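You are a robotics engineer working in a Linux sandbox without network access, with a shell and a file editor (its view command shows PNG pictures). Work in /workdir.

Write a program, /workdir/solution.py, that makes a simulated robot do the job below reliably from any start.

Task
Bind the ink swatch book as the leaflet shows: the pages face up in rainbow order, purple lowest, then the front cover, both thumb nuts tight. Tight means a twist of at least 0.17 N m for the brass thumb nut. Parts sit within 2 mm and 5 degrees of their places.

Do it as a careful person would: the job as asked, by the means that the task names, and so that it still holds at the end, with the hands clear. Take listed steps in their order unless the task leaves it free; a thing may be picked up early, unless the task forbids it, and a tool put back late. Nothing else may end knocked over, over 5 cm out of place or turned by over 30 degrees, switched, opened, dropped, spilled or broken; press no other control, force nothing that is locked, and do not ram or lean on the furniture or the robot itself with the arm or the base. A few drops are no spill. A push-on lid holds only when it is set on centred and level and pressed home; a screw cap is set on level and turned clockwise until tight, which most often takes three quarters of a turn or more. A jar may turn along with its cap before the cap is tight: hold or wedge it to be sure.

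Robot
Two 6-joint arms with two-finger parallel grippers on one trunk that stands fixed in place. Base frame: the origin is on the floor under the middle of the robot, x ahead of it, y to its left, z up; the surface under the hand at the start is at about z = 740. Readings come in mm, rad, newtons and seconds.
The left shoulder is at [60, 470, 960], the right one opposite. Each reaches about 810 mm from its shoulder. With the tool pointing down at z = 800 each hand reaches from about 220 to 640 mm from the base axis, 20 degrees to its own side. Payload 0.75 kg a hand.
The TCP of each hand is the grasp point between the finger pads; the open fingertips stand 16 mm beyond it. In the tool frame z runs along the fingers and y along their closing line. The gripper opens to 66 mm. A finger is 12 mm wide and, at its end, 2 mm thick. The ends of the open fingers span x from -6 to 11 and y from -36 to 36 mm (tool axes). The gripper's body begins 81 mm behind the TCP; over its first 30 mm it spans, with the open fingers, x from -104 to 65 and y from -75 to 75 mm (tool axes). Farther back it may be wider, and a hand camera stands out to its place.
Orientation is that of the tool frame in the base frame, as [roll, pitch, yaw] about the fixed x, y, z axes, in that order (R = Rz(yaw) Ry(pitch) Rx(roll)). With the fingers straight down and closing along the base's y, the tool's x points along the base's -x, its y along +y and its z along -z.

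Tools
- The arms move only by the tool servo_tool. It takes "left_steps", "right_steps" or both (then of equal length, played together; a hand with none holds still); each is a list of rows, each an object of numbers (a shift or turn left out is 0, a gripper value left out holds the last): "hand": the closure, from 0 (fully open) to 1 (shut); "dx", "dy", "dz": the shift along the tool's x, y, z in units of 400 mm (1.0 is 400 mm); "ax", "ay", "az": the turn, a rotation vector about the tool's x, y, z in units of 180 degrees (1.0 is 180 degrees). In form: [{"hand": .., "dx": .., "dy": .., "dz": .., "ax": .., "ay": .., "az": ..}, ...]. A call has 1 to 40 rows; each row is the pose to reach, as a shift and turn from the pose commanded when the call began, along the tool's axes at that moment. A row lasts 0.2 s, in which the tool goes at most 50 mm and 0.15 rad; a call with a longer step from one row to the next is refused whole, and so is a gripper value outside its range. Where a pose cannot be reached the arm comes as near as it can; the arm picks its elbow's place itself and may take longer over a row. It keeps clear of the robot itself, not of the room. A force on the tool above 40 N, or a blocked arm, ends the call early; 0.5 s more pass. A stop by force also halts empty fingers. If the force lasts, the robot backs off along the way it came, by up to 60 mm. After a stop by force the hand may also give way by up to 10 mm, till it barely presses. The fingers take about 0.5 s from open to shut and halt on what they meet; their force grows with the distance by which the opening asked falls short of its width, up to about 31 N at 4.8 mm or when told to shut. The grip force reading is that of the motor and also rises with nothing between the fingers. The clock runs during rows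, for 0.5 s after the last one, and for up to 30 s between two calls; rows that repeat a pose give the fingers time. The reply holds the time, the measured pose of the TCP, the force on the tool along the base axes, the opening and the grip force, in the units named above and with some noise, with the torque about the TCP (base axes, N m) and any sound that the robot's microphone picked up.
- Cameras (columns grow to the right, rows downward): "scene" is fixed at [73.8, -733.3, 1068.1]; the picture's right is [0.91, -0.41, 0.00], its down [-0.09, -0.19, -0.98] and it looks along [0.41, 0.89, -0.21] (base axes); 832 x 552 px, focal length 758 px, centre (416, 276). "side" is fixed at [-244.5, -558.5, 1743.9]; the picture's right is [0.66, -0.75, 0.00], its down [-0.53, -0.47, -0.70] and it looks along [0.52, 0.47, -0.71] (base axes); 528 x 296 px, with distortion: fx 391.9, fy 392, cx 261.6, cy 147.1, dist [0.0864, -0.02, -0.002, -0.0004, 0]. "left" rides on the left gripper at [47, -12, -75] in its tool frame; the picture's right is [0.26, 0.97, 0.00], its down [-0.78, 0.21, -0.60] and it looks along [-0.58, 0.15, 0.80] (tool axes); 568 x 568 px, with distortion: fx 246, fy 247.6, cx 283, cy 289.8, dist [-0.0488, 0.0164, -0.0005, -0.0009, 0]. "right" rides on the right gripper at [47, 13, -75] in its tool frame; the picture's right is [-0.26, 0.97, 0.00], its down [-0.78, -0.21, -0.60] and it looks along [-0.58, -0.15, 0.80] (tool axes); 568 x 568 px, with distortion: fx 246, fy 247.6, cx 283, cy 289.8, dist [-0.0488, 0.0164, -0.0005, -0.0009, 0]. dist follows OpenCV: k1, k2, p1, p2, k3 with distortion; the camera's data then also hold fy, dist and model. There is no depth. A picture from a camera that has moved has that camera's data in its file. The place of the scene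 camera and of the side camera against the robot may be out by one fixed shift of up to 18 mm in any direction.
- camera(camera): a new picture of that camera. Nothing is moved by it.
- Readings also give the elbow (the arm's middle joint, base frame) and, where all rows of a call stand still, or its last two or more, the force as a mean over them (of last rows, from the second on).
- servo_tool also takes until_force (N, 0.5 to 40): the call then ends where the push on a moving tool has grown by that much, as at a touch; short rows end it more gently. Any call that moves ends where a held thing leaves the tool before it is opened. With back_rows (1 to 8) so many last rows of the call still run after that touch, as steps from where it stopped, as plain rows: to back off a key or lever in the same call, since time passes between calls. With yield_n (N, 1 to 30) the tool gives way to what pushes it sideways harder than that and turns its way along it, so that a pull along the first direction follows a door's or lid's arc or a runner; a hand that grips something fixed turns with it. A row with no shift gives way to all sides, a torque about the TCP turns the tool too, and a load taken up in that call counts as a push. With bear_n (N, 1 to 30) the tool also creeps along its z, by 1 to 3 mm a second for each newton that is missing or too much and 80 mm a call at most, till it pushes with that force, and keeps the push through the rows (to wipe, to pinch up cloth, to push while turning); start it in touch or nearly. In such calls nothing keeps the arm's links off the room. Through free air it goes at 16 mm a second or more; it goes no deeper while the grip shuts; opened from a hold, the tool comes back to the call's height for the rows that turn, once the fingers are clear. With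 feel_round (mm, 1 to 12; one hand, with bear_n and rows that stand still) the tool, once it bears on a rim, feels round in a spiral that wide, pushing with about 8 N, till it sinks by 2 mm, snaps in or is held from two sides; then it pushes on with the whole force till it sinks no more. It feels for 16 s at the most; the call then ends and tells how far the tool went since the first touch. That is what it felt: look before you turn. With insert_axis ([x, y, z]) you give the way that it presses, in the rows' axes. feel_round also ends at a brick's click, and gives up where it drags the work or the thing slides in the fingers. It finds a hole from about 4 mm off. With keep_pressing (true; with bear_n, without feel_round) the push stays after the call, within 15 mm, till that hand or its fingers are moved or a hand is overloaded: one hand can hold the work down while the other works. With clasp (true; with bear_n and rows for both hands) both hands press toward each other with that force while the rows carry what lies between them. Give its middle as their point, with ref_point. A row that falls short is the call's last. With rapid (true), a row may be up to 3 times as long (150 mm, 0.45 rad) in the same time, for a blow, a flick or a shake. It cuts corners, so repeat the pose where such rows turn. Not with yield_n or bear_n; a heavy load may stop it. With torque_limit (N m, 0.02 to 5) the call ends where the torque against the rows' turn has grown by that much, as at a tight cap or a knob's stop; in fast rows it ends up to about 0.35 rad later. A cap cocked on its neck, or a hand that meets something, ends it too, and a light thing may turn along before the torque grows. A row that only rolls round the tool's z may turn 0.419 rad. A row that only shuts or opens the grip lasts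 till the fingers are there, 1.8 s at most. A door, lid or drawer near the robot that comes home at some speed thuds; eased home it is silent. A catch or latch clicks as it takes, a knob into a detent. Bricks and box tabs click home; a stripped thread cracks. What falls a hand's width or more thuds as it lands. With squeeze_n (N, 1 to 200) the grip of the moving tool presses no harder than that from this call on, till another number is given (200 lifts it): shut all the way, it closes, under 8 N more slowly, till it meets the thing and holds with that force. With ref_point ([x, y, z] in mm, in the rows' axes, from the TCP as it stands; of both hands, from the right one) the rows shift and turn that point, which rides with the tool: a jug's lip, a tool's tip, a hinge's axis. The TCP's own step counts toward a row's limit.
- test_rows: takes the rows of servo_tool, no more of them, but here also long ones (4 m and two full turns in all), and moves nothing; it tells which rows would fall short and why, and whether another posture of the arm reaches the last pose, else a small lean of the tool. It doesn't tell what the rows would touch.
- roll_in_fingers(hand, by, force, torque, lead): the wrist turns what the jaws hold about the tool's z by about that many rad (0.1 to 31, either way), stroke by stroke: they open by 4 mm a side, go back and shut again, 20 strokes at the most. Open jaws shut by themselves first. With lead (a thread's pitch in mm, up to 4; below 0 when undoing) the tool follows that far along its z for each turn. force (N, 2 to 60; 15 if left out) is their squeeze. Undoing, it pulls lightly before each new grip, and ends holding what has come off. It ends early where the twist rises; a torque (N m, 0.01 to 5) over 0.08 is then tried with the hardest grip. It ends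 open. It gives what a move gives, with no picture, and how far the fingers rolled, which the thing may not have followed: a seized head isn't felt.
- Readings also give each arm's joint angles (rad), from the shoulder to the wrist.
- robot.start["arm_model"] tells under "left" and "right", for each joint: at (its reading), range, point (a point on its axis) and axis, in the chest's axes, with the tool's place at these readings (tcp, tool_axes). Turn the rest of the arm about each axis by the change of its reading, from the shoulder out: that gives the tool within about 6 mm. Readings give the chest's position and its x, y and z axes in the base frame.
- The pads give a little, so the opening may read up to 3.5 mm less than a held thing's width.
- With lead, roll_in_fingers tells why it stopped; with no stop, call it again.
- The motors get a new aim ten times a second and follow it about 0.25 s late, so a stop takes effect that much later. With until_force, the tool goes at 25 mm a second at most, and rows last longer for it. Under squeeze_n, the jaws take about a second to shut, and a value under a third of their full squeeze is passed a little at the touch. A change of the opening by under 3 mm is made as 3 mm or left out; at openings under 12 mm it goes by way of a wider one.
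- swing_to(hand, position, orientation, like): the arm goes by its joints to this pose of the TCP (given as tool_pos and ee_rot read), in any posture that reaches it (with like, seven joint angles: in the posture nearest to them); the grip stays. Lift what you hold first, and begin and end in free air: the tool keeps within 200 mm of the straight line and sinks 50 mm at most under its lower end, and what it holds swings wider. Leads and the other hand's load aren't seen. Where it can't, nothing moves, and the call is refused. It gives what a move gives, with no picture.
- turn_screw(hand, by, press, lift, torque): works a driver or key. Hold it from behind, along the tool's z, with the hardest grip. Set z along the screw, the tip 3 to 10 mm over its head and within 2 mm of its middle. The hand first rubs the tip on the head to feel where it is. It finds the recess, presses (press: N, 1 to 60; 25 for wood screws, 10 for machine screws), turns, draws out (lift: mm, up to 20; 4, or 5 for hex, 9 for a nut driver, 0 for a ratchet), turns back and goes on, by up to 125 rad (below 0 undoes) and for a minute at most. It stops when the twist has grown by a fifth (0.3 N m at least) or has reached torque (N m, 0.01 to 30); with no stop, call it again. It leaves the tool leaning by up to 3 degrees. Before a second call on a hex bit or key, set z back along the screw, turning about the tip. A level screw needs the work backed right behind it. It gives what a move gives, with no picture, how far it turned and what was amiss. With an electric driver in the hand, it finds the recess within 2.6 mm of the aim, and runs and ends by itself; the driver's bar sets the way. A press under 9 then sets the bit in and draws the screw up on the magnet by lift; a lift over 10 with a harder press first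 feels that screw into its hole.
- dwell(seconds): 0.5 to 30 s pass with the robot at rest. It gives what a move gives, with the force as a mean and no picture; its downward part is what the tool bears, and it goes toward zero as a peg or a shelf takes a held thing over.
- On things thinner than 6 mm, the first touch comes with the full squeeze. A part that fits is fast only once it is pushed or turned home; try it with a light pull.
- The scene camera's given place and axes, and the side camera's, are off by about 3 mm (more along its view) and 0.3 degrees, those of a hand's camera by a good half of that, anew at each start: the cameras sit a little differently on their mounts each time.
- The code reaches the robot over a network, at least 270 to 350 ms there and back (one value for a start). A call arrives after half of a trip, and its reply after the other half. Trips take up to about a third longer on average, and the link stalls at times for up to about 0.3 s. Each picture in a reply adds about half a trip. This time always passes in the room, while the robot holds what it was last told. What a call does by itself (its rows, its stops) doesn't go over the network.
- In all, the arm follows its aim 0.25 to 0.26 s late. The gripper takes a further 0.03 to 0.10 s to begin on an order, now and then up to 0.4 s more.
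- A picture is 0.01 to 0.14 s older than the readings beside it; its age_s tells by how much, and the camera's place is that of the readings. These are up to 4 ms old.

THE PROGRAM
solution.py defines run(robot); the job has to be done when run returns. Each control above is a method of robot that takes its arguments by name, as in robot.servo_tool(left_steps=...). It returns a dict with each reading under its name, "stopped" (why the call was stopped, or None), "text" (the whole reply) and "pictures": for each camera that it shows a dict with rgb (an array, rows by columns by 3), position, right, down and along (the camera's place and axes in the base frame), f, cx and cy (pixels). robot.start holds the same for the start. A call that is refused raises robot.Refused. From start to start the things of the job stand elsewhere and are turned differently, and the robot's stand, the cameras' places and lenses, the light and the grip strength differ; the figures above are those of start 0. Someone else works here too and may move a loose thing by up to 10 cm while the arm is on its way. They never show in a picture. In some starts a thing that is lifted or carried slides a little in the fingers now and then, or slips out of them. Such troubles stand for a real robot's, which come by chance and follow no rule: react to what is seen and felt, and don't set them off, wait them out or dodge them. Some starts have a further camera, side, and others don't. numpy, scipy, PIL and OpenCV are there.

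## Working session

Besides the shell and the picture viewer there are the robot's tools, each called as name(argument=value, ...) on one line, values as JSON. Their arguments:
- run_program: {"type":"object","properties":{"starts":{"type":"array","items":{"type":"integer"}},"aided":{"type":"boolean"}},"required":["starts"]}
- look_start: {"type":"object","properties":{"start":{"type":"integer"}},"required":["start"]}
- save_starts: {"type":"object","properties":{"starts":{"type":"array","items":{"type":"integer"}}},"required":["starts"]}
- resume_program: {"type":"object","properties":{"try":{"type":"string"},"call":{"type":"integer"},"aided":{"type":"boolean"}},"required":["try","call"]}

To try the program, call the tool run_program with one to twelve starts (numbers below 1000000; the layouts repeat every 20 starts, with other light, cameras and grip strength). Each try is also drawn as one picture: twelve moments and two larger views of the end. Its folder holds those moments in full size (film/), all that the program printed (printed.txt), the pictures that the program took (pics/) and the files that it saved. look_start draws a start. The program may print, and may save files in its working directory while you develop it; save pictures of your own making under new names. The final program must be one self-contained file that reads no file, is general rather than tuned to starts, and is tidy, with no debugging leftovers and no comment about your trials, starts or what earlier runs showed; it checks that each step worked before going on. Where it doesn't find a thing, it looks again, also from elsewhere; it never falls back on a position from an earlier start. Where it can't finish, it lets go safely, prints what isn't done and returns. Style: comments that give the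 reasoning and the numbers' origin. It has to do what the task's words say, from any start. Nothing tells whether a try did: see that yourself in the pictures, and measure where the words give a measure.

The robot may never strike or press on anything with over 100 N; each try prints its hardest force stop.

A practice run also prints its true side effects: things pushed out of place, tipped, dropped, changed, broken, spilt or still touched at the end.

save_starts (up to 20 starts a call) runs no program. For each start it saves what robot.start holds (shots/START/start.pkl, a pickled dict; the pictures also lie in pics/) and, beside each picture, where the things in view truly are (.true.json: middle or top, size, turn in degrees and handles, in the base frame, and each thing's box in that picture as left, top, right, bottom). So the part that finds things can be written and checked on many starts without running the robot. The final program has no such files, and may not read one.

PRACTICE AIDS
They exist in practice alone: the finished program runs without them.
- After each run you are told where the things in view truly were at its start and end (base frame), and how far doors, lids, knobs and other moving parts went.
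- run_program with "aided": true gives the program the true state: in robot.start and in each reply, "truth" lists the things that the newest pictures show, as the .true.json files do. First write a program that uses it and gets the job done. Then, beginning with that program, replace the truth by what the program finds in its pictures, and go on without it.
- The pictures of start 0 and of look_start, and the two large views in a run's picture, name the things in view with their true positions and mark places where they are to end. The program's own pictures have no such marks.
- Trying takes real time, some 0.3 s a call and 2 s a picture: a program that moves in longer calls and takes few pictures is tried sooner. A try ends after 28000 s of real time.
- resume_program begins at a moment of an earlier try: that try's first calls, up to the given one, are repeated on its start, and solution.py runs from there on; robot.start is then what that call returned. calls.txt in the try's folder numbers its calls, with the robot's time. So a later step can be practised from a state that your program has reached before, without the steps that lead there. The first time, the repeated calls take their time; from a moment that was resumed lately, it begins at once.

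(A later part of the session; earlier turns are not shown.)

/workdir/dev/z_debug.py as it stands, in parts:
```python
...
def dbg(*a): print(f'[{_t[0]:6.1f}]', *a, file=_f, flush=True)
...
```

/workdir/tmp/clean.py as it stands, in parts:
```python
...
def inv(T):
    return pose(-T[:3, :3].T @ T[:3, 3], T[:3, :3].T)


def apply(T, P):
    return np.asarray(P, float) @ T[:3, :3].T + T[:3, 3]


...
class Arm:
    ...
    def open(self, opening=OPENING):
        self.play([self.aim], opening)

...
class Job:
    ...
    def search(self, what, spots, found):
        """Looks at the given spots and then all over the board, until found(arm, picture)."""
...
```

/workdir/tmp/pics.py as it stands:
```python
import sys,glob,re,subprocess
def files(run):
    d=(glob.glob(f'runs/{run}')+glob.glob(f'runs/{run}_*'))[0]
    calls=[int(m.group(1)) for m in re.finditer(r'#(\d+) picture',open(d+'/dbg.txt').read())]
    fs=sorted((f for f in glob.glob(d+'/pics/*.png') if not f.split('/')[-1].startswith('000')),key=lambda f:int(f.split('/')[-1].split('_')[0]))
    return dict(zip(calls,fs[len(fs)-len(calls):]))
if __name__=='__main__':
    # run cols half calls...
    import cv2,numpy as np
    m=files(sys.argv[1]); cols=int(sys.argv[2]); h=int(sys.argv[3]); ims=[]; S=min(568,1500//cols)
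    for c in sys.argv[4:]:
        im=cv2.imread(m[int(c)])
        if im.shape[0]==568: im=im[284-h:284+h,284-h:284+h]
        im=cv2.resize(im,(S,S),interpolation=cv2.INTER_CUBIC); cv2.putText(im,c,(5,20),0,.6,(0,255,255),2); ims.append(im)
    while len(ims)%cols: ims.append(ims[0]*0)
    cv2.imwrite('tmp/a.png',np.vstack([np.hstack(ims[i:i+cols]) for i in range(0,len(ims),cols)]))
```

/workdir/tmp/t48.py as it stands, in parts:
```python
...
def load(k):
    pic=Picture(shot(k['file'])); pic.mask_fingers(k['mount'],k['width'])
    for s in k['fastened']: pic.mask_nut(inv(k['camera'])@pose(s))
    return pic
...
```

```bash
cd /workdir && for s in 17 7; do echo ==== $s; n=$(grep -n "SABOTAGE" runs/043_start$s/dbg.txt | head -1 | cut -d: -f1); tail -n +$n runs/043_start$s/dbg.txt | grep  "SABOT\|TRUTH\|BIND\|plan\|GRASP\|glide\|held\|RECOVER" | cut -c1-230 | head -22; done; s=0; n=$(grep -n "SABOTAGE" runs/043_start$s/dbg.txt | head -1 | cut -d: -f1); tail -n +$n runs/043_start$s/dbg.txt | grep  "SABOT\|TRUTH\|BIND\|plan\|GRASP\|glide\|held\|RECOVER" | cut -c1-230 | head -10
```

```text
==== 17
[  49.2] SABOTAGE purple -8 1
[  57.6]   held [380.85  35.91 808.83] yaw -8.1 tilt [-0.39 -0.01] slip [-0.01 -0.09 -0.05  0.02 -0.03  0.02]
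[  77.6] TRUTH {'name': 'purple swatch page', 'centre': [372.0, 36.0, 787.0], 'yaw': -99.0, 'tilt': 18, 'foot_top_z': [766.0, 808.0]}
[  77.6] TRUTH {'name': 'back cover with posts', 'centre': [370.0, 35.0, 780.0], 'yaw': -90.0, 'tilt': 0, 'foot_top_z': [762.0, 799.0]}
[  77.6] RECOVER <run_path>.Trouble: sabotage
[  79.7] BIND purple False book [374.84  36.31 764.2 ] yaw 0.3 tilt [0. 0.]
[  88.3]   plan right [ -1. -32.   0.   0.] relay [ 375.57 -153.74  762.12] yaw 0.6 tilt [0. 0.]
[ 100.2]   GRASP purple hanging [ 14. -40.   0.]
[ 112.2]   held [381.05  35.43 787.6 ] yaw -8.4 tilt [18.19 -2.92] slip [ 0.08  1.19  0.39  0.53 -1.02  0.15]
[ 112.2]   glide 8 [  0.62   3.89  26.71 -17.79   2.85   0.  ]
[ 122.2]   glide went [  0.65   3.58  25.47 -17.61   2.94   0.05] #63 F [-3.4, -5.0, -0.2] M [0.06, -0.02, 0.02] w 47.7 g 10.2
[ 125.6]   held [381.29  36.66 826.63] yaw -8.3 tilt [ 8.81 -0.41] slip [-0.05 -0.34  7.89  9.11  0.35  0.11]
[ 139.9] BIND purple [ 375.98 -154.42  761.91] yaw 0.4 tilt [0. 0.] book [374.65  36.36 763.99] yaw 0.2 tilt [0. 0.]
[ 139.9]   plan right [-1. -4.  6.  0.] relay False
[ 165.0]   GRASP purple hanging None
[ 175.6]   held [ 380.96 -153.65  810.71] yaw 0.7 tilt [-0.33  0.26] slip [0.19 0.05 0.9  0.19 0.05 0.01]
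[ 184.1]   held [375.71  35.68 811.37] yaw 0.2 tilt [-0.4  -0.13] slip [-0.02 -0.06 -0.14 -0.02 -0.33  0.  ]
[ 213.4]   held [375.84  36.57 794.12] yaw 0.6 tilt [ 0.26 -0.03] slip [ 0.   -0.    0.01 -0.03  0.14 -0.  ]
[ 221.4] BIND purple [376.15  36.4  768.  ] yaw 0.6 tilt [0. 0.] book [375.18  37.   765.12] yaw 0.3 tilt [0. 0.]
[ 221.4] TRUTH {'name': 'purple swatch page', 'centre': [367.0, 34.0, 767.0], 'yaw': -90.0, 'tilt': 0, 'foot_top_z': [766.0, 769.0]}
[ 221.4] TRUTH {'name': 'back cover with posts', 'centre': [370.0, 34.0, 780.0], 'yaw': -90.0, 'tilt': 0, 'foot_top_z': [762.0, 799.0]}
[ 221.4] BIND blue [461.17 227.64 763.27] yaw 0.7 tilt [0. 0.] book [375.16  36.99 765.16] yaw 0.3 tilt [0. 0.]
==== 7
[  90.8] SABOTAGE purple -20 0
[ 100.1]   held [509.14  91.26 820.03] yaw -19.7 tilt [-0.62 -1.03] slip [-0.01 -0.01 -0.18  0.02  0.07 -0.  ]
[ 107.6] TRUTH {'name': 'purple swatch page', 'centre': [503.0, 94.0, 767.0], 'yaw': -110.0, 'tilt': 0, 'foot_top_z': [766.0, 769.0]}
[ 107.6] TRUTH {'name': 'back cover with posts', 'centre': [520.0, 85.0, 780.0], 'yaw': -90.0, 'tilt': 0, 'foot_top_z': [762.0, 799.0]}
[ 107.6] RECOVER <run_path>.Trouble: sabotage
[ 109.4] BIND purple False book [519.54  86.46 767.23] yaw 0.0 tilt [0. 0.]
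[ 114.3]   plan left [ 1. 40. 30.  0.] relay [515.87 -92.47 765.14] yaw 20.1 tilt [0. 0.]
[ 123.2]   GRASP purple hanging [14. 40.  0.]
[ 136.6]   held [507.72  93.75 769.49] yaw -19.6 tilt [-0.09  0.15] slip [ 0.13  2.81 -2.43  0.7   0.21 -0.06]
[ 136.6]   glide 8 [-0.04 -0.02 37.53  0.09 -0.15  0.  ]
[ 146.7]   glide went [ 1.44 -0.93 40.33 -0.07 -0.43 -0.28] #79 F [2.4, -1.5, -1.5] M [0.03, -0.07, 0.03] w 47.6 g 9.6
[ 150.0]   held [508.31  93.42 811.57] yaw -19.5 tilt [-0.12  0.43] slip [ 0.04 -0.13 -0.1   0.02  0.15 -0.06]
[ 167.4] BIND purple [517.8  -91.45 764.97] yaw 20.4 tilt [0. 0.] book [519.67  86.44 767.06] yaw -0.1 tilt [0. 0.]
[ 167.4]   plan left [ 1. 36. 33.  0.] relay False
[ 192.0]   GRASP purple hanging None
[ 205.6]   held [522.92 -92.67 806.15] yaw 21.3 tilt [-0.28  0.45] slip [ 0.38 -1.58 -0.24 -0.05  0.86  0.11]
[ 214.6]   held [521.94  84.62 821.74] yaw 0.2 tilt [-0.68 -0.68] slip [ 0.01  0.09 -0.15 -0.    0.01 -0.03]
[ 238.6]   held [518.32  87.28 795.32] yaw 0.3 tilt [-0.02  0.18] slip [ 0.    0.03 -0.06  0.07  0.09  0.03]
[ 246.2] BIND purple [518.39  87.8  769.51] yaw 0.3 tilt [0. 0.] book [519.04  86.69 766.23] yaw -0.1 tilt [0. 0.]
[ 246.2] TRUTH {'name': 'purple swatch page', 'centre': [515.0, 86.0, 767.0], 'yaw': -89.0, 'tilt': 0, 'foot_top_z': [766.0, 769.0]}
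[ 246.2] TRUTH {'name': 'back cover with posts', 'centre': [520.0, 86.0, 780.0], 'yaw': -90.0, 'tilt': 0, 'foot_top_z': [762.0, 799.0]}
[ 246.2] BIND blue [607.67 274.96 764.34] yaw 0.0 tilt [0. 0.] book [519.05  86.7  766.34] yaw -0.1 tilt [0. 0.]
[  47.2] SABOTAGE purple 4 0
[  55.5]   held [425.95  34.8  812.17] yaw 4.6 tilt [-0.35  0.24] slip [-0.01 -0.04 -0.06 -0.04 -0.11  0.01]
[  81.0] TRUTH {'name': 'purple swatch page', 'centre': [419.0, 35.0, 785.0], 'yaw': -90.0, 'tilt': 35, 'foot_top_z': [768.0, 802.0]}
[  81.0] TRUTH {'name': 'back cover with posts', 'centre': [420.0, 35.0, 780.0], 'yaw': -90.0, 'tilt': 0, 'foot_top_z': [762.0, 799.0]}
[  81.0] RECOVER <run_path>.Trouble: sabotage
[  82.9] BIND purple False book [423.52  37.58 766.05] yaw 0.3 tilt [0. 0.]
[  91.5]   no plan [425.12  37.48 787.89] yaw 0.4 tilt [ -0.34 -34.61]
[  95.9]   no plan [427.37  33.79 779.96] yaw 0.5 tilt [ -0.61 -29.15]
[  95.9] RECOVER <run_path>.Trouble: the purple page can be neither taken nor pushed
[  99.0] BIND purple [427.37  33.79 779.96] yaw 0.5 tilt [ -0.61 -29.15] book [423.96  37.28 766.03] yaw 0.3 tilt [0. 0.]
```

```bash
cd /workdir && for s in 7 17; do echo ==== $s; n=$(grep -n "SABOTAGE" runs/043_start$s/dbg.txt | tail -1 | cut -d: -f1); tail -n +$n runs/043_start$s/dbg.txt | grep -v "picture" | cut -c1-210 | sed -n 48,100p; done
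```

```text
==== 7
[ 465.8]     saw orange(1.00,[-1.7  3.6  1.7]) | marks 15
[ 465.8]   held [520.85  88.2  820.74] yaw 0.5 tilt [ 0.12 -0.57] slip [ 0.01 -0.04 -0.06 -0.07 -0.05  0.02]
[ 483.3]   approach left [518.    98.5  816.88] x 5 miss [-0.27  0.24 -0.66  0.17  0.05  0.16] lag [-1.38  1.7  18.87 -4.93 -7.06 -0.92] #254 F [0.5, -1.1, 1.7] M [0.03, 0.07, 0.01] w 47.4 g 10.1
[ 484.9]   lower 8.9 went [-1.34  0.89 -9.98  0.34  0.28  0.08] #255 F [-1.1, 0.6, 1.3] M [0.03, 0.04, 0.01] w 47.4 g 10.2
[ 486.2]     saw orange(1.00,[-2.1  4.4  1.9]) | marks 15
[ 486.2]   held [516.91  87.7  797.2 ] yaw 0.5 tilt [0.55 0.44] slip [-0.    0.02  0.02  0.04  0.09 -0.03]
[ 490.0]   lower 12.8 went [  1.46  -0.33 -11.22  -0.23  -0.28   0.02] #259 F [0.3, 1.2, 6.1] M [0.12, -0.05, 0.03] w 47.3 g 10.0
[ 492.4]   open went [-0.2  -0.2   0.5  -0.    0.06 -0.01] #260 F [-1.4, 0.3, 0.9] M [-0.03, -0.05, 0.0] w 66.0 g 0.0
[ 495.7]     saw green(0.86,[-0.1 -0.  -0.3]) orange(0.99,[-0.4  0.7  0. ]) | marks 16
[ 495.7] CHECKPOINT 263
[ 495.7] BIND green [526.13  87.56 780.12] yaw 0.3 tilt [0. 0.] book [518.28  86.6  768.62] yaw 0.3 tilt [0. 0.]
[ 495.7]   plan left [ 1. 12.  6.  0.] relay [606.39 276.86 766.26] yaw 0.1 tilt [0. 0.]
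[ 501.8]   approach left [526.09  97.9  814.38] x 1 miss [-0.35 -0.57  0.66  0.05 -0.1   0.26] lag [-1.92  2.28 18.42 -4.3  -6.76 -2.93] #265 F [0.7, -0.7, 1.4] M [0.07, 0.06, 0.01] w 66.0 g 0.0
[ 503.0]     saw green(0.84,[ 0.1 -0.1 -0.3]) | marks 16
[ 503.0]   GRASP green hanging None
[ 520.5]   approach left [526.32  97.84 797.14] x 5 miss [ 0.2  -0.71  0.05 -0.3  -0.07  0.09] lag [-1.04  1.79 17.79 -5.44 -9.49 -4.38] #272 F [1.6, -1.9, 1.5] M [0.04, 0.02, -0.01] w 66.0 g 0.0
[ 521.9]   lower 5.1 went [-0.26  0.4  -6.38  0.23  0.17 -0.02] #273 F [0.4, -0.1, 1.2] M [0.01, 0.1, -0.01] w 66.0 g 0.1
[ 524.3]   shut went [ 0.42  1.39 -4.19  0.11  0.   -0.  ] #274 F [3.8, -2.3, 7.2] M [0.09, 0.01, 0.11] w 47.7 g 9.7
[ 527.5]     saw orange(1.00,[-0.9  2.8  1.2]) | marks 16
[ 527.5]   held [525.86  89.1  822.78] yaw 0.6 tilt [ 0.29 -3.59] slip [ 0.1  -0.8   5.18 -0.38 -4.58  0.15]
[ 533.0]   approach left [606.87 287.96 794.4 ] x 1 miss [-0.21 -2.45 -1.72 -0.44  0.35 -0.01] lag [ -1.97  -7.9   31.08 -13.64 -16.47  -4.43] #279 F [1.7, -1.3, -0.3] M [-0.02, 0.08, 0.02] w 47.7 g 9.7
[ 535.4]   approach left [606.87 287.96 779.4 ] x 1 miss [-0.75 -0.36  3.25 -0.05 -0.33 -0.11] lag [ -2.58   0.01  20.92 -13.36 -11.42  -3.52] #280 F [-1.9, -0.2, 7.5] M [0.1, 0.21, 0.0] w 47.7 g 10.2
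[ 538.5]   lower 8.2 went [ 3.2  -0.91 -1.25 -0.29 -0.91  0.09] #282 F [-7.5, 2.4, 17.1] M [0.17, 0.38, -0.04] w 47.7 g 10.0
[ 540.6]   open went [-0.48 -0.6  -3.1  -0.23  0.23 -0.03] #283 F [-0.2, 0.2, -0.4] M [0.05, 0.03, 0.0] w 65.7 g 0.1
[ 543.8]     saw cover(0.87,[ 0.4 -0.  -1.2]) green(0.91,[0.  0.  0.1]) | marks 17
[ 543.8] CHECKPOINT 286
[ 543.8] BIND green [608.86 275.16 775.91] yaw -0.3 tilt [0. 0.] book [518.2   86.61 768.71] yaw 0.3 tilt [0. 0.]
[ 543.8]   plan left [ 1. 12.  6.  0.] relay False
[ 543.8]   rehearse
[ 549.6]     saw orange(0.99,[-0.7  1.2  0.6]) | marks 17
[ 555.6]     saw  | marks 17
[ 560.4]     saw red(0.95,[-0.9  0.5  1. ]) cover(0.92,[-1.  -0.1  0.7]) | marks 17
[ 566.5]     saw orange(0.99,[-0.2 -0.2  0. ]) | marks 17
[ 571.9]     saw cover(0.91,[-0.2 -0.1  0.2]) | marks 17
[ 576.0]     saw  | marks 17
[ 580.2]     saw red(0.93,[ 0.2  2.  -1.6]) cover(0.91,[-2.2  2.6  2. ]) yellow(0.99,[ 0. -0. -0.]) | marks 18
[ 588.1]     saw cover(0.98,[-1.4 -0.1  2.3]) | marks 18
[ 596.5]     saw  | marks 18
[ 600.5]     saw cover(0.84,[-0.4  0.2  0.6]) | marks 18
[ 605.0]     saw red(0.99,[ 0.2  1.1 -1. ]) green(0.98,[-0.8  0.3  1.4]) | marks 18
[ 612.0]     saw orange(0.97,[-1.  -0.8  1.1]) | marks 18
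[ 620.0]     saw green(0.97,[-0.4  0.2  0.6]) red(0.98,[-0.1  1.  -1.1]) | marks 18
[ 628.6]     saw orange(0.96,[ 0.5  0.  -0.5]) | marks 18
[ 636.2]     saw yellow(0.98,[ 0.  -0.2 -1. ]) green(0.91,[ 0.2 -0.6  0.4]) red(0.99,[-1.7  0.7  1.3]) | marks 18
[ 643.1]     saw  | marks 18
[ 650.7]     saw red(0.96,[-2.6 -0.7  1.7]) yellow(0.96,[-1.  -0.7  0.4]) | marks 18
[ 654.8]     saw orange(0.99,[-4.1  1.4  2.3]) | marks 18
[ 660.0]     saw red(0.93,[-0.6 -2.4  2.6]) cover(0.91,[-0.7 -0.6  1.2]) | marks 18
[ 664.2]     saw green(0.99,[-0.1 -0.5  0.3]) yellow(0.98,[ 0.1  0.1 -0.8]) | marks 18
[ 671.9]     saw orange(1.00,[-0.2  0.4  0.1]) | marks 18
[ 680.3]     saw cover(0.94,[ 0.3  0.1 -0.5]) yellow(0.96,[-0.4 -0.7 -0.3]) | marks 18
[ 684.4]     saw cover(0.85,[-0.2 -0.1  0. ]) red(0.73,[ 0.1 -1.7 -1.9]) | marks 18
[ 689.1]     saw red(0.95,[-0.2  0.7 -0.4]) | marks 18
==== 17
[ 472.1]     saw orange(1.00,[-0.5  1.   1.1]) | marks 15
[ 472.1]   held [373.03  39.41 815.79] yaw 0.9 tilt [ 0.32 -0.69] slip [-0.01 -0.   -0.04  0.06 -0.12 -0.04]
[ 483.9]   approach left [371.58  47.19 814.12] x 3 miss [-0.3  -0.2   1.47 -0.04 -0.03  0.  ] lag [ 0.17 12.67  8.06  0.22 -2.22  0.19] #246 F [0.5, -0.6, 0.8] M [0.07, 0.09, 0.03] w 47.4 g 10.1
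[ 485.7]   lower 11.0 went [  0.22   0.6  -11.06   0.02  -0.02   0.19] #247 F [0.9, -0.9, 1.2] M [0.07, 0.08, 0.01] w 47.4 g 9.7
[ 487.0]     saw  | marks 15
[ 487.0]   held [371.59  37.91 795.2 ] yaw 0.7 tilt [-1.05 -0.18] slip [-0.01  0.08  0.39 -1.14 -0.1  -0.  ]
[ 489.9]   lower 15.2 went [  0.12  -0.25 -15.36  -0.14  -0.15   0.1 ] #250 F [0.9, -1.0, 2.7] M [0.06, 0.02, -0.02] w 47.4 g 10.3
[ 491.2]   open went [-1.2   0.04 -1.64  0.1   0.4  -0.11] #251 F [-1.3, 0.9, 0.5] M [-0.03, -0.04, -0.02] w 65.9 g 0.1
[ 494.8]     saw green(0.90,[0.1 0.1 0.6]) orange(0.99,[-0.  -0.4 -0.6]) | marks 16
[ 494.8] CHECKPOINT 254
[ 494.8] BIND green [378.75  35.8  777.35] yaw 9.4 tilt [-2.22  5.02] book [371.84  37.1  765.42] yaw 0.5 tilt [0. 0.]
[ 494.8]   plan left [ 1. 40.  0.  0.] relay [457.61 228.58 763.51] yaw 0.7 tilt [0. 0.]
[ 500.3]   approach left [372.61  72.2  807.75] x 1 miss [-2.53 -1.37  1.05 -0.24 -0.01  0.09] lag [-4.41 17.93  1.87 -2.43  2.09 -4.58] #256 F [1.2, -1.2, 1.3] M [0.11, 0.06, 0.02] w 65.9 g 0.2
[ 501.6]     saw green(0.90,[0.  0.3 1. ]) | marks 16
[ 501.6]   GRASP green hanging [14. 40.  0.]
[ 504.8]   approach left [372.58  72.31 793.21] x 1 miss [-0.31 -0.25 -0.76  0.25  0.03  0.14] lag [-4.93 16.84  3.14 -1.57  0.79 -6.31] #259 F [0.8, -1.5, 0.7] M [0.07, 0.08, 0.03] w 65.9 g 0.0
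[ 506.3]   lower 4.2 went [ 0.21  1.01 -3.77  0.21  0.14  0.01] #260 F [0.2, 0.3, 1.2] M [0.05, 0.07, 0.02] w 65.9 g 0.1
[ 508.9]   shut went [-0.18  0.08 -1.37 -0.03  0.16 -0.11] #261 F [-0.4, 0.5, 3.8] M [0.06, 0.1, 0.0] w 47.8 g 9.7
[ 510.3]     saw  | marks 16
[ 510.3]   held [378.98  35.93 777.82] yaw 9.5 tilt [-2.15  4.34] slip [ 0.35 -0.94 -0.81 -0.44 -0.79 -0.04]
[ 510.3]   glide 8 [-0.83 -0.41 28.48  2.14 -4.32  0.  ]
[ 520.5]   glide went [-1.03 -0.32 27.92  2.14 -4.39  0.37] #272 F [1.7, -1.2, -1.5] M [-0.04, 0.0, -0.01] w 47.8 g 9.7
[ 523.9]     saw  | marks 16
[ 523.9]   held [378.96  37.98 817.74] yaw 9.4 tilt [-0.75 -0.43] slip [-0.21 -0.09  0.86 -1.48 -0.5  -0.31]
[ 529.7]   approach left [456.16 265.95 794.99] x 1 miss [-0.73  0.49 -0.31 -0.33  0.29 -0.45] lag [-3.8  17.2   2.19 -4.8   1.22 -0.74] #277 F [0.7, -0.4, 1.5] M [0.05, 0.09, -0.01] w 47.8 g 10.0
[ 532.1]   approach left [456.16 265.95 779.99] x 1 miss [-0.67 -0.39 -1.18 -0.48  0.2  -0.07] lag [-2.91 16.9   1.12 -9.05  3.16  3.32] #278 F [1.3, -1.0, 1.2] M [0.04, 0.09, 0.0] w 47.8 g 9.6
[ 534.8]   lower 3.8 went [ 0.33 -0.24 -1.6   0.01 -0.12  0.01] #280 F [-2.1, 1.0, 11.3] M [0.11, 0.2, 0.01] w 47.8 g 9.8
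[ 536.0]   open went [-1.9   1.47 -5.94  0.35  0.62 -0.02] #281 F [-0.3, -0.1, 1.1] M [0.04, 0.05, 0.0] w 65.9 g 0.0
[ 539.3]     saw cover(0.77,[-0.4  3.1  1. ]) green(0.98,[0.  0.  0.1]) | marks 17
[ 539.3] CHECKPOINT 284
[ 539.3] BIND green [456.74 228.09 766.88] yaw 0.7 tilt [0. 0.] book [371.58  37.26 765.59] yaw 0.6 tilt [0. 0.]
[ 539.3]   plan left [ 1. 12.  0.  0.] relay False
[ 539.3]   rehearse
[ 545.4]     saw purple(0.92,[0.1 0.1 0.7]) orange(0.99,[-0.2  0.   0.4]) | marks 18
[ 550.0]     saw purple(0.93,[-0.1 -0.1  2.8]) orange(0.99,[-0.4 -0.  -0.3]) | marks 18
[ 555.1]     saw purple(0.92,[-0.1  0.2  2.9]) cover(0.92,[-0.4  0.1 -0.2]) | marks 18
[ 561.3]     saw purple(0.94,[ 0.2 -0.2  2.6]) cover(0.96,[ 0.8 -0.2 -1.5]) orange(0.99,[-0.3  0.7  0.5]) | marks 18
[ 566.8]     saw purple(0.94,[0.1 0.  2.6]) | marks 18
[ 571.3]     saw purple(0.94,[0.2 0.  2.5]) cover(0.86,[-0.1  0.2 -0.1]) orange(1.00,[ 0.4 -0.4 -0.8]) | marks 18
[ 575.7]     saw red(0.96,[ 0.1  0.2 -0.4]) cover(0.98,[-1.4  1.3  1.8]) purple(0.79,[ 1.8 -0.7 -2.9]) | marks 18
[ 583.3]     saw purple(0.94,[-0.8 -0.5  6.2]) cover(0.99,[-1.1 -0.4  3.1]) green(0.96,[-1.6 -3.6  3.1]) | marks 18
[ 591.9]     saw purple(0.95,[-0.4 -0.1  3. ]) orange(0.90,[-2.6  2.3  2.1]) | marks 18
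[ 596.2]     saw cover(0.71,[-0.1 -0.3 -0.2]) purple(0.94,[-0.2 -0.3  2.1]) | marks 18
[ 601.5]     saw green(0.99,[-0.3 -0.1  1.6]) yellow(0.99,[ 0.  0. -1.]) | marks 18
[ 608.2]     saw orange(0.98,[-0.1 -1.7  2.9]) | marks 18
[ 615.5]     saw green(1.00,[ 0.4 -0.4 -0. ]) | marks 18
[ 623.4]     saw orange(0.97,[ 0.9 -1.1 -0.1]) | marks 18
[ 631.1]     saw cover(0.99,[-3.6  3.7  4. ]) yellow(0.97,[-0.1 -0.2 -0.5]) purple(0.94,[ 0.5 -0.7  3.1]) | marks 18
[ 638.5]     saw purple(0.95,[-1.8  0.9  6.1]) | marks 18
[ 646.7]     saw yellow(0.96,[-3.1 -1.6  4.9]) | marks 18
[ 655.8]     saw red(0.98,[0.2 3.2 0.3]) yellow(0.98,[-0.7  0.5  1.2]) | marks 18
[ 665.1]     saw cover(0.91,[-0.1 -0.1 -0. ]) red(0.98,[-0.  -0.1 -0.7]) purple(0.94,[-0.2 -0.   2.5]) | marks 18
[ 669.5]     saw green(1.00,[-0.2 -0.4  0.3]) yellow(1.00,[-0.1  0.2 -0.8]) red(0.76,[ 1.7  1.1 -4.9]) | marks 19
```

```bash
cd /workdir && for d in runs/02[5-9]* runs/03* runs/042*; do if [ -f $d/printed.txt ]; then n=$(grep -c "left the tool\|slipped out" $d/printed.txt); [ $n -gt 0 ] && { echo "$d: $(grep -B1 -A1 'left the tool\|slipped out' $d/printed.txt | cut -c1-70 | tr '\n' '|')"; }; fi; done; ls runs | cut -d_ -f1 | uniq -c | tr '\n' ' '
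```

```text
runs/030_start100: Trying again: the right arm stopped: stopped in row 7 (right hand): th|Done purple|topple: the nut is no longer where it was|Trying again: the left arm stopped: stopped in row 6 (left hand): the |Trying again: the nut part has missed the posts|
runs/030_start101: Trying again: the nut part has missed the posts|Trying again: the left arm stopped: stopped in row 6 (left hand): the |Done nut|
runs/030_start111: Done nut|topple: the left arm stopped: stopped in row 5 (left hand): the held t|Done nut|
runs/032_start200: Done: one nut|Trying again: the right arm stopped: stopped in row 6 (right hand): th|Done: the other nut|
runs/032_start207: Trying again: the left arm stopped: stopped in row 6 (left hand): the |Done: the purple page|
runs/032_start212: Done: the cover|Trying again: the left arm stopped: stopped in row 3 (left hand): the |Done: one nut|
runs/032_start217: Done: the purple page|Trying again: the left arm stopped: stopped in row 10 (left hand): the|Done: the blue page|
runs/034_start301: Done: the blue page|Trying again: the left arm stopped: stopped in row 6 (left hand): the |Done: the green page|
runs/034_start319: Trying again: the right arm stopped: stopped in row 5 (right hand): th|Done: the purple page|
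runs/034_start376: Done: the purple page|Trying again: the left arm stopped: stopped in row 14 (left hand): the|Done: the blue page|
runs/042_start411: Done: the cover|Trying again: the left arm stopped: stopped in row 6 (left hand): the |The twist on the nut read 0.37 N m.|
runs/042_start417: Done: the green page|Trying again: the left arm stopped: stopped in row 8 (left hand): the |Trying again: the left arm stopped: stopped in row 6 (left hand): the |Trying again: the right arm stopped: stopped in row 8 (right hand): th|
      1 002       1 003       1 004       1 005       1 006       1 007       1 008       2 009       1 010       8 011       1 012       1 013       9 014       6 015       1 016       1 017       1 018       8 019       1 022       1 023       1 024       1 025       1 026       1 027       1 028       1 029       6 030       1 031      12 032       1 033      12 034       1 035       1 036       1 037       1 039       1 040       1 041      12 042       4 043 
```

```bash
cd /workdir && cat tmp/pp.py; grep "picture" runs/043_start7/dbg.txt | awk '{print $3,$4,$5}' | head -75 | tr '\n' ' '; sed -n 1,60p dev/a_vision.py
```

```text
# usage: pp.py cols S  run:call[:x0,y0,size] ...
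import sys,cv2,numpy as np
sys.path.insert(0,'/workdir/tmp')
from pics import files
cols=int(sys.argv[1]); S=int(sys.argv[2]); ims=[]
for a in sys.argv[3:]:
    p=a.split(':'); im=cv2.imread(files(p[0])[int(p[1])])
    if len(p)>2: x,y,s=map(int,p[2].split(',')); im=im[y:y+s,x:x+s]
    im=cv2.resize(im,(S,S),interpolation=cv2.INTER_CUBIC); cv2.putText(im,p[0][-7:]+' #'+p[1],(5,20),0,.6,(0,255,255),2); ims.append(im)
while len(ims)%cols: ims.append(ims[0]*0)
cv2.imwrite('/workdir/tmp/a.png',np.vstack([np.hstack(ims[i:i+cols]) for i in range(0,len(ims),cols)]))
#4 picture left #9 picture right #15 picture right #23 picture right #27 picture left #30 picture left #33 picture left #37 picture left #45 picture left #49 picture left #54 picture scene #55 picture scene #59 picture left #63 picture left #70 picture left #82 picture left #91 picture left #94 picture left #97 picture left #100 picture left #104 picture left #111 picture left #115 picture left #124 picture left #129 picture left #130 picture scene #131 picture scene #134 picture left #138 picture left #144 picture left #148 picture left #158 picture left #163 picture left #164 picture scene #165 picture scene #168 picture left #172 picture left #179 picture left #183 picture left #190 picture scene #191 picture scene #195 picture left #199 picture left #205 picture left #217 picture left #225 picture left #228 picture left #231 picture left #234 picture left #238 picture left #245 picture left #249 picture left #257 picture left #263 picture left #267 picture left #277 picture left #286 picture left #289 picture left #292 picture left #295 picture left #298 picture left #301 picture left #304 picture left #307 picture left #311 picture right #315 picture left #318 picture left #321 picture left #325 picture right #329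 picture left #333 picture right #337 picture left #341 picture right #345 picture left #348 picture left """Bind the ink swatch book: thread six pages and the cover on the posts, then screw on both nuts.

The hand cameras do all the measuring. Edge models of the parts are fitted to their pictures, and
the same fits calibrate the arms, whose readings are some degrees and millimetres off.
Units are mm, rad, N and N m; a pose is a 4 x 4 matrix.
"""
from itertools import product, takewhile

import cv2
import numpy as np
from scipy.spatial.transform import Rotation

# ------------------------------------------------------------------------------------- the parts
# Sizes are measured from close pictures of the parts. Each frame lies in the middle of the part's
# top face, z up; for pages and book, x points to the bound edge and y runs along it.
ORDER = ('purple', 'blue', 'green', 'yellow', 'orange', 'red', 'cover')  # bottom to top
TAB = dict(zip(ORDER, (-52.5, -31.5, -10.5, 10.5, 31.5, 52.5, None)))    # y of the 18 x 8 index tab
TINT = dict(zip(ORDER, ((.48, .31, .61), (.25, .38, .65), (.42, .53, .27), (.94, .78, .24),
                        (.89, .50, .19), (.73, .25, .23), (.61, .48, .34))))  # RGB over label white
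HALF_X, HALF_Y, THICK = 24., 63., 3.
HOLES = np.array([(14., 40., 0.), (14., -40., 0.)])
HOLE_R, POST_R, POST_H = 3.6, 2.9, 34.
SHANK_H, TAPER_H = 21., 31.7  # on a post: where its brass end begins, and where that starts to taper
LABEL = (-20.2, 4., -50., 50.)
NUT_R, NUT_H, KNURL_H, BOSS_R, BORE_R = 12.45, 14., 10., 7., 3.2  # a twelve-sided knurl on a round boss
NUT_WAIST = np.array([0., 0., -KNURL_H / 2])
PAGE_TOP, BOOK_TOP = 13., 15.  # over the board: a page on its rest, the back cover in its cradle
BOARD_Z = 750.                 # a 10 mm board on the 740 mm table; a first guess only
UP = np.array([0., 0., 1.])
DEG = np.pi / 180


# -------------------------------------------------------------------------------------- geometry
def pose(p=(0, 0, 0), R=np.eye(3)):
    T = np.eye(4)
    T[:3, :3], T[:3, 3] = R, p
    return T


def rot(v):
    return cv2.Rodrigues(np.array(v, float))[0]


def rotvec(T):
    return Rotation.from_matrix(T[:3, :3]).as_rotvec()


def axes(x, y, z):
    """The rotation nearest to three rounded axes."""
    return Rotation.from_matrix(np.array([x, y, z]).T).as_matrix()


def inv(T):
    return pose(-T[:3, :3].T @ T[:3, 3], T[:3, :3].T)


def apply(T, P):
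    return np.asarray(P, float) @ T[:3, :3].T + T[:3, 3]
```

```bash
cd /workdir && python3 tmp/pp.py 3 520 043_start7:27 043_start7:195 043_start7:205 043_start7:228 043_start7:231 043_start7:263 && cp tmp/a.png tmp/b.png && python3 tmp/pp.py 3 520 043_start7:289 043_start7:292 043_start7:295 043_start2:66 043_start2:54 043_start0:42 2>&1 | tail -1; grep "picture" runs/043_start0/dbg.txt | awk '{print $3,$4,$5,$6}' | head -20 | tr '\n' ' '; echo;  grep "picture" runs/043_start2/dbg.txt | awk '{print $3,$4,$5,$6}' | head -25 | tr '\n' ' '
```

```text
KeyError: 66
#4 picture left  #8 picture right  #11 picture right  #14 picture right  #18 picture right  #25 picture right  #29 picture right  #39 picture scene  #40 picture scene  #45 picture left  #48 picture left  #52 picture left  #56 picture left  #60 picture left  #64 picture left  #68 picture left  #72 picture left  #76 picture left  #80 picture left  #84 picture left  
#4 picture left  #7 picture left  #10 picture left  #13 picture left  #17 picture left  #28 picture left  #32 picture left  #37 picture scene  #38 picture scene  #42 picture left  #46 picture left  #53 picture left  #65 picture left  #73 picture right  #77 picture left  #80 picture left  #83 picture left  #86 picture left  #89 picture left  #92 picture left  #95 picture left  #98 picture left  #101 picture left  #104 picture left  #108 picture right  
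```

View /workdir/tmp/b.png

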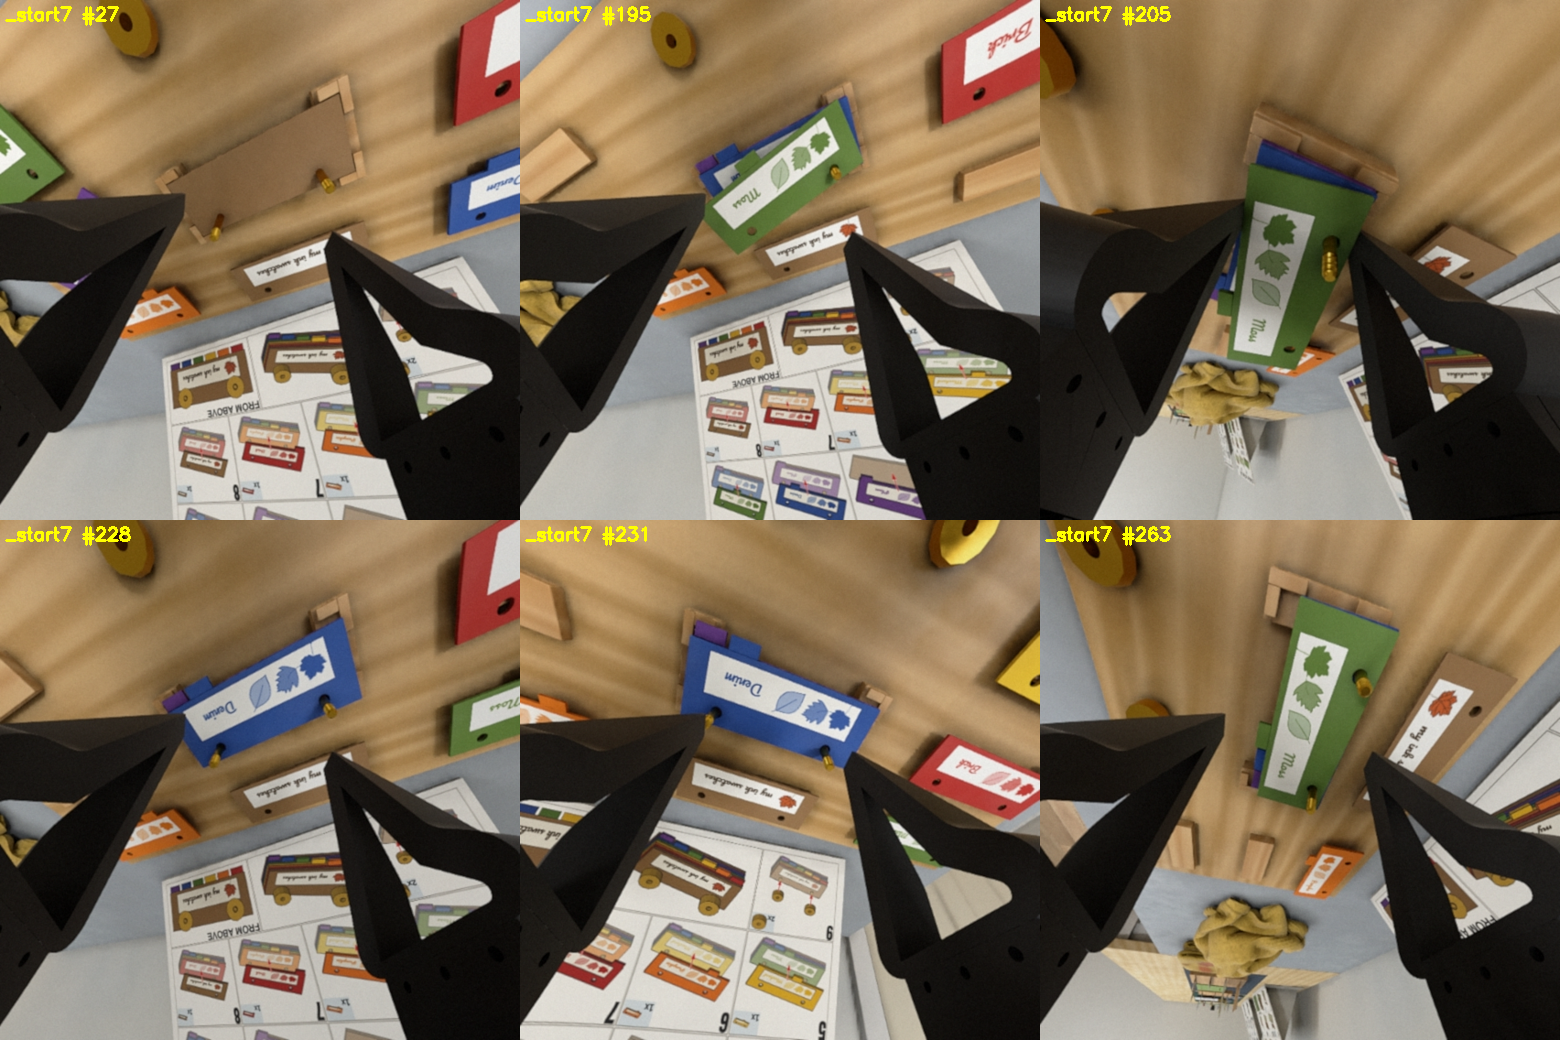

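```bash
cd /workdir && cat > tmp/t70.py <<'E'
import pickle,re,sys,numpy as np
from scipy.spatial.transform import Rotation as R
np.set_printoptions(precision=1,suppress=True,linewidth=200)
for run in sys.argv[1:]:
    log={n:(name,k,r) for n,name,k,r in pickle.load(open(f'runs/{run}/log.pkl','rb'))}
    lines=open(f'runs/{run}/dbg.txt').read().split('\n')
    for i,l in enumerate(lines):
        if 'glide went' in l:
            end=int(re.search(r'#(\d+)',l).group(1))
            prev=[x for x in lines[:i] if 'shut went' in x][-1]; s=int(re.search(r'#(\d+)',prev).group(1))
            side=[k for k in log[s][1] if k.endswith('_steps')][0].split('_')[0]
            print(run, [x for x in lines[:i] if 'GRASP' in x][-1], [x for x in lines[:i] if ' plan' in x][-1][9:40])
            def tip(n):
                r=log[n][2]; M=R.from_euler('xyz',r[side+'_ee_rot']); return np.array(r[side+'_tool_pos'])+M.apply([3.35,0,13]),M,np.array(r[side+'_ft_force'])
            p0,M0,_=tip(s)
            for n in range(s-1,end+2):
                if side+'_tool_pos' in log[n][2] and log[n][0]=='servo_tool':
                    p,M,F=tip(n); print('   ',n,p-p0,np.degrees((M*M0.inv()).as_rotvec()),F)
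E
python3 tmp/t70.py 043_start7 043_start17 043_start2
```

```text
043_start7 [ 123.2]   GRASP purple hanging [14. 40.  0.]   plan left [ 1. 40. 30.  0.] r
    67 [ 1.1  3.  -0.2] [ 0.5 -0.2 -0.3] [-1.5  1.2  2.3]
    68 [0. 0. 0.] [0. 0. 0.] [-2.  0.  6.]
    71 [-0.1  1.2  1. ] [ 0.2  0.2 -0. ] [ 3.3 -2.7 -1.8]
    72 [-0.2  1.2  1.1] [0.2 0.2 0.1] [ 5.4 -2.2 -2.3]
    73 [-1.1  1.1  4.8] [0.3 0.5 0.1] [ 1.2 -0.2 -2.1]
    74 [ 1.4 -0.4 15.1] [-0.2 -0.2  0.1] [ 5.6 -1.9 -1.7]
    75 [ 0.4  0.  20.8] [-0.3 -0.4  0.1] [ 6.3 -3.  -1.5]
    76 [-1.5  0.9 20.7] [0.2 0.2 0.2] [ 2.2 -0.5 -1.4]
    77 [-2.   0.8 25.6] [ 0.2  0.2 -0. ] [-0.4 -0.7 -2.4]
    78 [-0.3  0.1 33.2] [ 0.3  0.2 -0.3] [-1.5  1.  -2.5]
    79 [ 1.5 -1.2 40.4] [-0.1 -0.4 -0.3] [ 2.4 -1.5 -1.5]
    80 [ 0.2 -0.5 41.5] [-0.1  0.3  0.1] [ 2.9 -1.6 -0.6]
043_start7 [ 380.4]   GRASP green hanging [14. 40.  0.]   plan left [ 1. 40.  0.  0.] r
    202 [ 1.3 -1.   4.3] [-0.1 -0.3  0.1] [ 2.  -0.6  1.6]
    203 [0. 0. 0.] [0. 0. 0.] [-0.3 -0.4  1.1]
    206 [ 0.2 -0.  -0.5] [0.3 0.2 0. ] [-3.8  3.7 12.9]
    207 [ 0.1 -0.1 -0.6] [1.9 0.2 0.3] [-2.4  3.  11.1]
    208 [-0.7 -0.1 -0.6] [ 4.   0.5 -0.1] [ 1.4 -0.1  3.5]
    209 [-3.2  1.1  3.6] [ 6.2  0.9 -0.8] [0.1 0.6 0.2]
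    210 [-3.1  3.1  9.8] [7.8 1.9 0.3] [-4.9  3.4  1. ]
    211 [-0.3 -0.2 14.9] [ 9.1  0.8 -0. ] [-5.8  4.1  0.8]
    212 [-0.7  0.3 19.1] [11.3  0.8 -0.5] [-5.2  3.8  0.7]
    213 [-0.1 -0.3 21.4] [13.   1.3 -0. ] [-7.2  5.2 -0.5]
    214 [-0.7  0.1 24.1] [15.   1.7 -0.3] [-5.8  4.8 -0.4]
    215 [-0.9  1.5 42. ] [15.6  2.4 -0.5] [ 0.4 -1.2 -1.7]
043_start17 [ 100.2]   GRASP purple hanging [ 14. -40.   0.]   plan right [ -1. -32.   0.   
    51 [-1.8 -0.4  0.1] [-0.4  0.2  0.5] [-1.1 -2.3  0.8]
    52 [0. 0. 0.] [0. 0. 0.] [-2.4 -0.7  3.4]
    55 [ 0.2  1.2 -2.1] [-0.7  0.5  0.3] [-3.1 -8.3 12.8]
    56 [-0.1  0.2 -2.5] [-2.2  0.3 -0.2] [0.1 0.2 5.6]
    57 [-1.6 -1.4 -0.8] [-5.   0.8  0.1] [ 0.4  2.5 -0.5]
    58 [-1.7 -3.4  7.4] [-7.6  1.6  0.2] [-2.6 -1.5 -0.3]
    59 [ 1.1 -2.  12.8] [-9.5  1.2 -0.3] [-3.1 -3.6 -0.3]
    60 [ 1.5 -0.7 18.6] [-11.1   1.5   0.1] [-3.  -4.7  0.2]
    61 [ 0.9 -0.1 21.5] [-13.6   2.3   0.1] [-4.2 -6.  -0.5]
    62 [ 1.1 -0.1 25.1] [-15.7   2.2  -0. ] [-2.8 -4.2  0.1]
    63 [ 1.4 -0.4 26.9] [-17.8   2.7   0. ] [-3.4 -5.  -0.2]
    64 [ 1.2 -0.9 42. ] [-18.8   3.3   0.1] [ 1.7  0.  -1.1]
043_start17 [ 383.6]   GRASP green hanging [14. 40.  0.]   plan left [ 1. 40.  0.  0.] r
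    194 [ 0.6 -1.   2. ] [-0.2 -0.1  0.3] [0.  0.2 1.3]
    195 [0. 0. 0.] [0. 0. 0.] [-0.3  1.   3.8]
    198 [ 0.3 -0.5 -1.6] [0.2 0.1 0.3] [-2.9  1.1 13.4]
    199 [-0.1  0.6 -1.8] [ 2.  -0.7 -0. ] [-1.5 -0.1  7.7]
    200 [-0.6  1.5 -0.4] [ 4.2 -1.1 -0.1] [ 0.4 -1.3 -0.4]
    201 [-1.3  1.6  3.2] [ 6.1 -2.   0.2] [-1.1 -0.4 -1.3]
    202 [-0.5  2.6  9.4] [ 7.8 -2.3  0.6] [-1.5  1.3 -1. ]
    203 [ 2.7  1.  16.3] [ 9.1 -3.7  0.9] [-2.9  2.1 -0.3]
    204 [ 3.4 -0.9 22.2] [10.6 -4.9  0.4] [-2.9  3.6  0.3]
    205 [ 2.3  0.2 22.9] [12.3 -5.2  1. ] [-3.2  4.  -0.2]
    206 [ 2.7  0.5 24.2] [14.7 -6.2  1. ] [-2.   4.4  0.3]
    207 [-0.2  1.2 45.3] [15.3 -5.3  0.2] [ 0.1  0.4 -1.4]
043_start17 [ 501.6]   GRASP green hanging [14. 40.  0.]   plan left [ 1. 40.  0.  0.] r
    260 [ 0.2 -0.1  1.4] [ 0.  -0.2  0.1] [0.2 0.3 1.2]
    261 [0. 0. 0.] [0. 0. 0.] [-0.4  0.5  3.8]
    264 [-0.1  0.2  0. ] [ 0.2 -0.1 -0.1] [ 1.8 -2.8 -1.4]
    265 [-0.9  0.7  0.4] [ 0.7 -0.6 -0.4] [ 2.9 -6.1 -2. ]
    266 [-3.1  0.7  3.3] [ 0.9 -0.4 -0.2] [ 0.6 -4.9 -3.9]
    267 [ 1.4  1.4 13.3] [ 1.  -1.7  0.5] [ 3.2 -5.7 -2.4]
    268 [ 2.5  0.7 16. ] [ 0.7 -2.5  0.4] [ 2.9 -5.1 -1.9]
    269 [ 1.8  0.6 17.7] [ 1.2 -2.9 -0. ] [ 1.6 -2.5 -2.7]
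    270 [-0.8  0.4 19.9] [ 1.8 -3.1 -0.2] [ 0.9 -1.9 -2.1]
    271 [ 1.4 -0.6 28.1] [ 1.5 -4.3  0.4] [ 2.8 -3.7 -2. ]
    272 [ 0.6 -0.5 29.1] [ 1.8 -4.6  0.5] [ 1.7 -1.2 -1.5]
    273 [ 1.   2.2 40.4] [ 2.7 -4.3  0.3] [-0.9  0.7 -2.2]
043_start2 [  89.8]   GRASP purple hanging [ 14. -40.   0.]   plan left [  1. -32.  24.   0
    50 [-1.5 -1.   0.7] [-0.   0.  -0.1] [ 0.7 -1.1  1.3]
    51 [0. 0. 0.] [0. 0. 0.] [ 0.6 -0.2  4.3]
    54 [-0.1  0.1 -0. ] [ 0.  -0.  -0.3] [ 4.6 -4.5 -0.3]
    55 [-0.5  0.5  1. ] [ 0.1 -0.1 -0.6] [ 4.5 -5.5 -3.3]
    56 [-1.1  1.1  8.8] [ 0.2  0.  -0.4] [ 3.7 -4.4 -2.6]
    57 [-1.   1.2 11.5] [ 0.1  0.5 -0.3] [ 2.6 -4.3 -1.8]
    58 [-1.3  1.9 17.8] [0.1 0.9 0.3] [ 2.1 -2.9 -2.6]
    59 [ 0.2  2.2 22.1] [0.2 0.6 0.7] [ 2.4  0.3 -2.8]
    60 [-1.1  1.1 26.7] [-0.   0.8 -0.2] [ 1.6  0.1 -1.4]
    61 [-0.  -0.5 33. ] [-0.2  0.5 -0.4] [ 0.6  0.5 -3. ]
    62 [-0.2 -1.7 38.1] [-0.1  0.1 -0.4] [ 1.9  0.6 -2.2]
    63 [-2.6  2.8 40.8] [ 0.7  0.4 -1. ] [ 3.1 -0.7 -2.9]
```

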